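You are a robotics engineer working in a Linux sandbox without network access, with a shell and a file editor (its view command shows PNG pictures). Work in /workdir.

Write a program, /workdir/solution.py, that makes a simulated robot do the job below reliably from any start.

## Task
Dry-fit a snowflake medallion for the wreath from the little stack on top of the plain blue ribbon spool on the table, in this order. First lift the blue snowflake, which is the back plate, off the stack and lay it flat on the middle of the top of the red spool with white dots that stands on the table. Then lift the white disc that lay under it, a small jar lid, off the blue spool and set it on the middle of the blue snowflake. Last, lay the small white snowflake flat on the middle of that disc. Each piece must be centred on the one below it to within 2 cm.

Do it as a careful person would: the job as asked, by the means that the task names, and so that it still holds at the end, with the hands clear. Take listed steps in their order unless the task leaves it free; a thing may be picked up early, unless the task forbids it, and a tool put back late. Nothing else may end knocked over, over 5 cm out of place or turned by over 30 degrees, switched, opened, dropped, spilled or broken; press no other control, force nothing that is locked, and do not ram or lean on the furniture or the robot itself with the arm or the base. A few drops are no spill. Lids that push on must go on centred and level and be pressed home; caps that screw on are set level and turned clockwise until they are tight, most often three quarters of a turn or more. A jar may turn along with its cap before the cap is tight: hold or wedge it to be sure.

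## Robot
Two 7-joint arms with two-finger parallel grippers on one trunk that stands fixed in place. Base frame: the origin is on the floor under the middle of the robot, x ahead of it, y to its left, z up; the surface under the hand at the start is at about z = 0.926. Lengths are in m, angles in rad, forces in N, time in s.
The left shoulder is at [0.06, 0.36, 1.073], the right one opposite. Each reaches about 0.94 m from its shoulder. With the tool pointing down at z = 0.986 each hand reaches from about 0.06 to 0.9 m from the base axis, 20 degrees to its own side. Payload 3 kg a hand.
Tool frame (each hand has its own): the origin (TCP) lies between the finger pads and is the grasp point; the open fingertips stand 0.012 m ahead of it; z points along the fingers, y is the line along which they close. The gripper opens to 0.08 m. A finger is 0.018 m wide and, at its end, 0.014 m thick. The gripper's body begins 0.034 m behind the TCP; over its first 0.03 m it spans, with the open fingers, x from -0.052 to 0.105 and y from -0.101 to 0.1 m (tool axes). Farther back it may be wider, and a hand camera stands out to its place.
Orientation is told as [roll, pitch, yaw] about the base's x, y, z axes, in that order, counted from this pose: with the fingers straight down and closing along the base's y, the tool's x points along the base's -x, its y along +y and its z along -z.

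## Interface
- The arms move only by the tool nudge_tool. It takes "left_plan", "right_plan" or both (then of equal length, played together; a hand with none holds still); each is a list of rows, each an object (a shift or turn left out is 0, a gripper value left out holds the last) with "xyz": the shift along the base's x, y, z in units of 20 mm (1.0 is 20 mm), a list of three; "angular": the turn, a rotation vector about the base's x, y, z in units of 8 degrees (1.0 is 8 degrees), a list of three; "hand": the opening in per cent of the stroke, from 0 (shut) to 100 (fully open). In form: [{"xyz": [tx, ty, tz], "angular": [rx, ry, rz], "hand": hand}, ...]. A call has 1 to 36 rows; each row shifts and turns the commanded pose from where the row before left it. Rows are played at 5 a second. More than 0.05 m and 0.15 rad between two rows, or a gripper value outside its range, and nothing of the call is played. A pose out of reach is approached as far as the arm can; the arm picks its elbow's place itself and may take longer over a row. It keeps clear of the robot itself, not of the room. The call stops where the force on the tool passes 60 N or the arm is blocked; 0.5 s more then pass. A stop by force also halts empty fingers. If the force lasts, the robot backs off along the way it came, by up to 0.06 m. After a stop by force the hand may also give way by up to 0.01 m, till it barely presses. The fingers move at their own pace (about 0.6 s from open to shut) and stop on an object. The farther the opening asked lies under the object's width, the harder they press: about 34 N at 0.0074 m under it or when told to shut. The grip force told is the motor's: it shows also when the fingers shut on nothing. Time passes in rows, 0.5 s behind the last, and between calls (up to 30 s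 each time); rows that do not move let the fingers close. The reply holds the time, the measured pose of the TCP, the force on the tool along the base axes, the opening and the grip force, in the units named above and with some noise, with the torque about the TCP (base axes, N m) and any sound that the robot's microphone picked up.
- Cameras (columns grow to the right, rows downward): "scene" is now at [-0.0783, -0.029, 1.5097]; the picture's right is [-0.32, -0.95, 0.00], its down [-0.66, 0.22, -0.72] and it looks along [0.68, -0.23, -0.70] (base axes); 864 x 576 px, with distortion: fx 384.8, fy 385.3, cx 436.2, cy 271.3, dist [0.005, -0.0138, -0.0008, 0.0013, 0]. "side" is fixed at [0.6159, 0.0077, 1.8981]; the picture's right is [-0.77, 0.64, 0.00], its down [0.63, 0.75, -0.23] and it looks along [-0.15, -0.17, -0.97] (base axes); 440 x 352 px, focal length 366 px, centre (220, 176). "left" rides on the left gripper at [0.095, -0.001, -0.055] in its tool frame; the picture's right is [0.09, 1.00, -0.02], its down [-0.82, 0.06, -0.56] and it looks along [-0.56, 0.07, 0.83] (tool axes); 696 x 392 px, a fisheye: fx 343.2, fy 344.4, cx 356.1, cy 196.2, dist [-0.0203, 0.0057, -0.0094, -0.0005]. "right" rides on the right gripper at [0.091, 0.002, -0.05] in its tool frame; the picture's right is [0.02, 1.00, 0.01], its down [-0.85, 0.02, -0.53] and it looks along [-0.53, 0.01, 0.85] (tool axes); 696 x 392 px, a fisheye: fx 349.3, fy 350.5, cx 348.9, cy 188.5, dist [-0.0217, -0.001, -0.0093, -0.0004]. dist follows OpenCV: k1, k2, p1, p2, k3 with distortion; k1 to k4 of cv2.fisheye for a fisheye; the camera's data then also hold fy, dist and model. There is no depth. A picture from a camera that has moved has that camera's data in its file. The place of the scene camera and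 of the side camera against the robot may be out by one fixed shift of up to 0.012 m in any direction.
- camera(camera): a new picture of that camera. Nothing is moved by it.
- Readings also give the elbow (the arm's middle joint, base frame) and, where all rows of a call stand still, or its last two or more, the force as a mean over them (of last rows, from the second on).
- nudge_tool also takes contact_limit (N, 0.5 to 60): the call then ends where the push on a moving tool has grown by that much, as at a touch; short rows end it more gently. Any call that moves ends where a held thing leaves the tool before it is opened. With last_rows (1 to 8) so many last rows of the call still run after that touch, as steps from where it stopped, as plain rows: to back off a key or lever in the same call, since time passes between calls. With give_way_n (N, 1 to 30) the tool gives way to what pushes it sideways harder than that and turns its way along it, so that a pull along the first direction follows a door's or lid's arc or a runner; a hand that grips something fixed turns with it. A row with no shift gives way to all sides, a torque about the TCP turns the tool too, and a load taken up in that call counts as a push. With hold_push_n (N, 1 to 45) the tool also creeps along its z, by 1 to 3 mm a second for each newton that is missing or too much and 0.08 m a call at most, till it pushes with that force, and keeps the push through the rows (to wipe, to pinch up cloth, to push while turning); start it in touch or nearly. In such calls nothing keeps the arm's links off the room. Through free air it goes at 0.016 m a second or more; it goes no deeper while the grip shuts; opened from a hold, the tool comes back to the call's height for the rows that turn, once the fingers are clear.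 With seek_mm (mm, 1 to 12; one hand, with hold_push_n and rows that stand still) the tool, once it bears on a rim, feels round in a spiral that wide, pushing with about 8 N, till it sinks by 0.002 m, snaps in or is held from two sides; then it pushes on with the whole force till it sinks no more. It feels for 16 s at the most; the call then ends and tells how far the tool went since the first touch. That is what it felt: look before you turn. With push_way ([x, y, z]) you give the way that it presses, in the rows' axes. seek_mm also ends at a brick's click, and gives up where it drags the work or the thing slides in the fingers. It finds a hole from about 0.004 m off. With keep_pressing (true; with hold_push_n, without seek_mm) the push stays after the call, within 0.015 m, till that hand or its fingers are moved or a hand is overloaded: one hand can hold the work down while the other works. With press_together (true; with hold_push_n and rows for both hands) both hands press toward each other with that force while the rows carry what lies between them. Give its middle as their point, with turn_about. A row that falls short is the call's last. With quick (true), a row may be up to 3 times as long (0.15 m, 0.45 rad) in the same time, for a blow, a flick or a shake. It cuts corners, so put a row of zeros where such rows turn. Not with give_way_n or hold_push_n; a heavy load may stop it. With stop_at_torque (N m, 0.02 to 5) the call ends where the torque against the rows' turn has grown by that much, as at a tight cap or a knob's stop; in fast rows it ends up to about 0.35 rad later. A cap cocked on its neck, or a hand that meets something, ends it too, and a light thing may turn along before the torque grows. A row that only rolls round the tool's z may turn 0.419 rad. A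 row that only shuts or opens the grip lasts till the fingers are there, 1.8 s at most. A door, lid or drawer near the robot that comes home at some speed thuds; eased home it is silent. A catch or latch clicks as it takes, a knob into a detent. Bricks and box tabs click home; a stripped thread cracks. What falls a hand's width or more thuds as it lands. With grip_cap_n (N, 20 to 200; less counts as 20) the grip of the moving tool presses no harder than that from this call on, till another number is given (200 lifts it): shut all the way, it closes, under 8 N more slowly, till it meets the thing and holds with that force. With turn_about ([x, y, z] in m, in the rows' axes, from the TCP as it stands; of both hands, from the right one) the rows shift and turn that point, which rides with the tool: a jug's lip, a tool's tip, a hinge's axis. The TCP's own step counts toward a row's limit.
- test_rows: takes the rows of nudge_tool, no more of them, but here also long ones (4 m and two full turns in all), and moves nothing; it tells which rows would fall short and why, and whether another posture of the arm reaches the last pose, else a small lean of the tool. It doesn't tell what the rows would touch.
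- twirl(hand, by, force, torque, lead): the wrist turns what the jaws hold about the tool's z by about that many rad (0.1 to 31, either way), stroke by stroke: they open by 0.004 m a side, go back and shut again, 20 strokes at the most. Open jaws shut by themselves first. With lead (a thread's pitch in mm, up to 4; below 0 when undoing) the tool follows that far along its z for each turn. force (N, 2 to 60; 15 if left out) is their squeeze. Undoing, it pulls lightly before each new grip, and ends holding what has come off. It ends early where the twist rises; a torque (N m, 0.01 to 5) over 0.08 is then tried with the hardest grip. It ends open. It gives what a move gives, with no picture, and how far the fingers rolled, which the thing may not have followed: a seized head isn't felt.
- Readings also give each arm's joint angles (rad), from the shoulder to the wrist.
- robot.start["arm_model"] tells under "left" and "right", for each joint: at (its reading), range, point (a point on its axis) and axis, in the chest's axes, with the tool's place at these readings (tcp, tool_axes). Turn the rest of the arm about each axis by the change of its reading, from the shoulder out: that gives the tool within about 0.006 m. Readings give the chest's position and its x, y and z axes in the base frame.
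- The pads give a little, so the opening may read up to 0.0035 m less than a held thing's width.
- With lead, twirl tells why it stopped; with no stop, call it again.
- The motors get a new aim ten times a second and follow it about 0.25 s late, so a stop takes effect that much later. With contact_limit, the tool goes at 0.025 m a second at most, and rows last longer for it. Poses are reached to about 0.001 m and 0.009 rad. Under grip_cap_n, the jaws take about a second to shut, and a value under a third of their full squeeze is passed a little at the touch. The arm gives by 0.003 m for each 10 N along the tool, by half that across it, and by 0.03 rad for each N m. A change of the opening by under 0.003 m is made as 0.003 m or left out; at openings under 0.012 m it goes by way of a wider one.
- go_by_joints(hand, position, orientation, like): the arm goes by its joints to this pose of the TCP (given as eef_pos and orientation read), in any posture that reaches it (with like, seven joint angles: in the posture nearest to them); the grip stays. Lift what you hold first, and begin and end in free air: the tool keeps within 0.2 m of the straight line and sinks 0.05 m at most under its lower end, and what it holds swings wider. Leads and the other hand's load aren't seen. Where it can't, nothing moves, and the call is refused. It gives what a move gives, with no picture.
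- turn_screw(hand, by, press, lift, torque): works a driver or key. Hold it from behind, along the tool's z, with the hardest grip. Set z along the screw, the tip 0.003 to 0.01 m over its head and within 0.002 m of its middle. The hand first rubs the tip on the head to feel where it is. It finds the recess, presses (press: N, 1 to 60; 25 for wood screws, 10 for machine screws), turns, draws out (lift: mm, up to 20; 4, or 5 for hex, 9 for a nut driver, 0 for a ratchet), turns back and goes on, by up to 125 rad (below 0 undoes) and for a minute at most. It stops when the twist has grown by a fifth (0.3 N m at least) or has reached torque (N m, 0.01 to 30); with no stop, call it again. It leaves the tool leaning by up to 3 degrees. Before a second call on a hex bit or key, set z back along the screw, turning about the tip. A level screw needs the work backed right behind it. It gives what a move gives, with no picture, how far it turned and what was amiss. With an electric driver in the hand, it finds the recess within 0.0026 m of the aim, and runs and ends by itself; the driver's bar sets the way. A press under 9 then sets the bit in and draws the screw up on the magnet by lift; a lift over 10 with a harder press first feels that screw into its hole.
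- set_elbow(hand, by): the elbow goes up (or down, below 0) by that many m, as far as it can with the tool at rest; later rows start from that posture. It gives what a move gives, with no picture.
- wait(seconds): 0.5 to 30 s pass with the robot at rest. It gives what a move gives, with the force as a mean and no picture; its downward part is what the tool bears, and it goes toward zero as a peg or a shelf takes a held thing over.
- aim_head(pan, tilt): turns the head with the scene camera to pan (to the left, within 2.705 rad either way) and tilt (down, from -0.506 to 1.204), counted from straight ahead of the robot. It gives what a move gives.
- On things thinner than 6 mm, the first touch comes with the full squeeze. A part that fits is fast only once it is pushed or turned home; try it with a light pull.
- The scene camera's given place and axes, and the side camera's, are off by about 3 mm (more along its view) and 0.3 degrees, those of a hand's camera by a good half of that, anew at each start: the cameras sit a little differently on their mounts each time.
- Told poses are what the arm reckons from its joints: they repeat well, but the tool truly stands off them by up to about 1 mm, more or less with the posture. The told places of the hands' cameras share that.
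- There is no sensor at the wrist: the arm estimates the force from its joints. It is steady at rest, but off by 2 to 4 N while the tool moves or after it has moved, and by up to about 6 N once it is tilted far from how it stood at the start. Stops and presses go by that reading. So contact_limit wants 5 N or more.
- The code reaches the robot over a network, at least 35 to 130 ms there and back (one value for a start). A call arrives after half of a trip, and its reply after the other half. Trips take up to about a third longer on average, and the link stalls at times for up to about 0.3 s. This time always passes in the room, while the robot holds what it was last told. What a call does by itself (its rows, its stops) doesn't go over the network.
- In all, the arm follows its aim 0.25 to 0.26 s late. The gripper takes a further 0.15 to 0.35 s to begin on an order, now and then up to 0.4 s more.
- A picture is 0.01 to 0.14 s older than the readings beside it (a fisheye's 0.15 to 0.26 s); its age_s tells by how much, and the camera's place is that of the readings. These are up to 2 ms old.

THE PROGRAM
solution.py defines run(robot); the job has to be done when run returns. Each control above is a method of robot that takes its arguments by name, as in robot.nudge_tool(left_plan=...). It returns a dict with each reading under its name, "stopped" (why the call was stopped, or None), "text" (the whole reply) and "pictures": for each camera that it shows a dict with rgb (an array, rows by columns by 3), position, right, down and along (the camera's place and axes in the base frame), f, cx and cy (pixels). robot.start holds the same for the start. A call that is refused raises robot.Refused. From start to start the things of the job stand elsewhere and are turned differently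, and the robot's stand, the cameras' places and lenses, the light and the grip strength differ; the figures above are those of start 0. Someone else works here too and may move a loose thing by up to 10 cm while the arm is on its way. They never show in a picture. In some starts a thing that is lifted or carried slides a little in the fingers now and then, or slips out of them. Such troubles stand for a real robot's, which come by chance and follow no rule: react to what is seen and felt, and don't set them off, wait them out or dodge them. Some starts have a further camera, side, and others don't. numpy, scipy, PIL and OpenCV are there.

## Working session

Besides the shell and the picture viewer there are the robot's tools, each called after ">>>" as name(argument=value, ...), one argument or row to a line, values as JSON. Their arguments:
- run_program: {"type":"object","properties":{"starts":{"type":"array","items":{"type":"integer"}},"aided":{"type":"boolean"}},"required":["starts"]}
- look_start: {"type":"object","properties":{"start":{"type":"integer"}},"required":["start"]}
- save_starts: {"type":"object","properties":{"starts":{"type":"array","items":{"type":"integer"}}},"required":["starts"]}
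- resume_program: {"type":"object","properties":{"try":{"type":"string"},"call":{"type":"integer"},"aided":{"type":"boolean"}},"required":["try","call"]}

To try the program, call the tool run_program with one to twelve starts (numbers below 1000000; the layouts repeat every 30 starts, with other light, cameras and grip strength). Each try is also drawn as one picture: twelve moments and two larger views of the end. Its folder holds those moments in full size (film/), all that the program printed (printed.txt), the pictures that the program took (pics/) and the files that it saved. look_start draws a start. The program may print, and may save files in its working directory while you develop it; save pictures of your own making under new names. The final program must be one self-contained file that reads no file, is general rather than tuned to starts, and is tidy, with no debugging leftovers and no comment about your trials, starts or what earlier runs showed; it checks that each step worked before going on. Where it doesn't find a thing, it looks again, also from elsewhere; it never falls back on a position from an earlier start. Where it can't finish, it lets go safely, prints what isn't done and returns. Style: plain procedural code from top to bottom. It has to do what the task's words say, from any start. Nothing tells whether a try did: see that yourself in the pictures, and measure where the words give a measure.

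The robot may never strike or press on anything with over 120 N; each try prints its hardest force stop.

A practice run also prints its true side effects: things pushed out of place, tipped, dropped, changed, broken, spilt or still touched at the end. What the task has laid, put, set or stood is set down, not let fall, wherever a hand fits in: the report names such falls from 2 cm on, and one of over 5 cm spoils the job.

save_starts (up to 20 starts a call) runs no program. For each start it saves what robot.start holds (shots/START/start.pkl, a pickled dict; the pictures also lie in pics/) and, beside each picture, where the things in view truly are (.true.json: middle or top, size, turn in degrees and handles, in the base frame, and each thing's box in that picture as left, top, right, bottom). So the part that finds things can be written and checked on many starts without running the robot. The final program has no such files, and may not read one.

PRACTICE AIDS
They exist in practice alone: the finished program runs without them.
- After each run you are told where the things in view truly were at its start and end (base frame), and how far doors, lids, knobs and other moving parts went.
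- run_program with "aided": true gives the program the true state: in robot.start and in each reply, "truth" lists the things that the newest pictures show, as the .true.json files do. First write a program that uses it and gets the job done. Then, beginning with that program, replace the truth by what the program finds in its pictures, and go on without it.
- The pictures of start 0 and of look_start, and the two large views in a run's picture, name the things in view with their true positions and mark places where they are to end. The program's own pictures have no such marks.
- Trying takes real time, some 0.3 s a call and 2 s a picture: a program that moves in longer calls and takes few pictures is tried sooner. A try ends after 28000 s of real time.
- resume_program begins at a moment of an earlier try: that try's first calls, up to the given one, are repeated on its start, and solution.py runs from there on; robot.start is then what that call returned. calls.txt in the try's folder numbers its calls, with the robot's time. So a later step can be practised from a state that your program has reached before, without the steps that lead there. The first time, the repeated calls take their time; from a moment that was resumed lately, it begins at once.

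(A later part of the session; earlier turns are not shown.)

```bash
cd /workdir && wc -l solution.py && md5sum solution.py && python3 -c "import ast;ast.parse(open('solution.py').read());print('parses')" && grep -n -i -E "open\(|truth|pickle|imwrite|\.save\(|debug|np\.load" solution.py; ls -d */ | tail -30
```

```text
1216 solution.py
dd81830b631b170d2f6b4ad548deaedc  solution.py
parses
pics/
runs/
shots/
start0/
```

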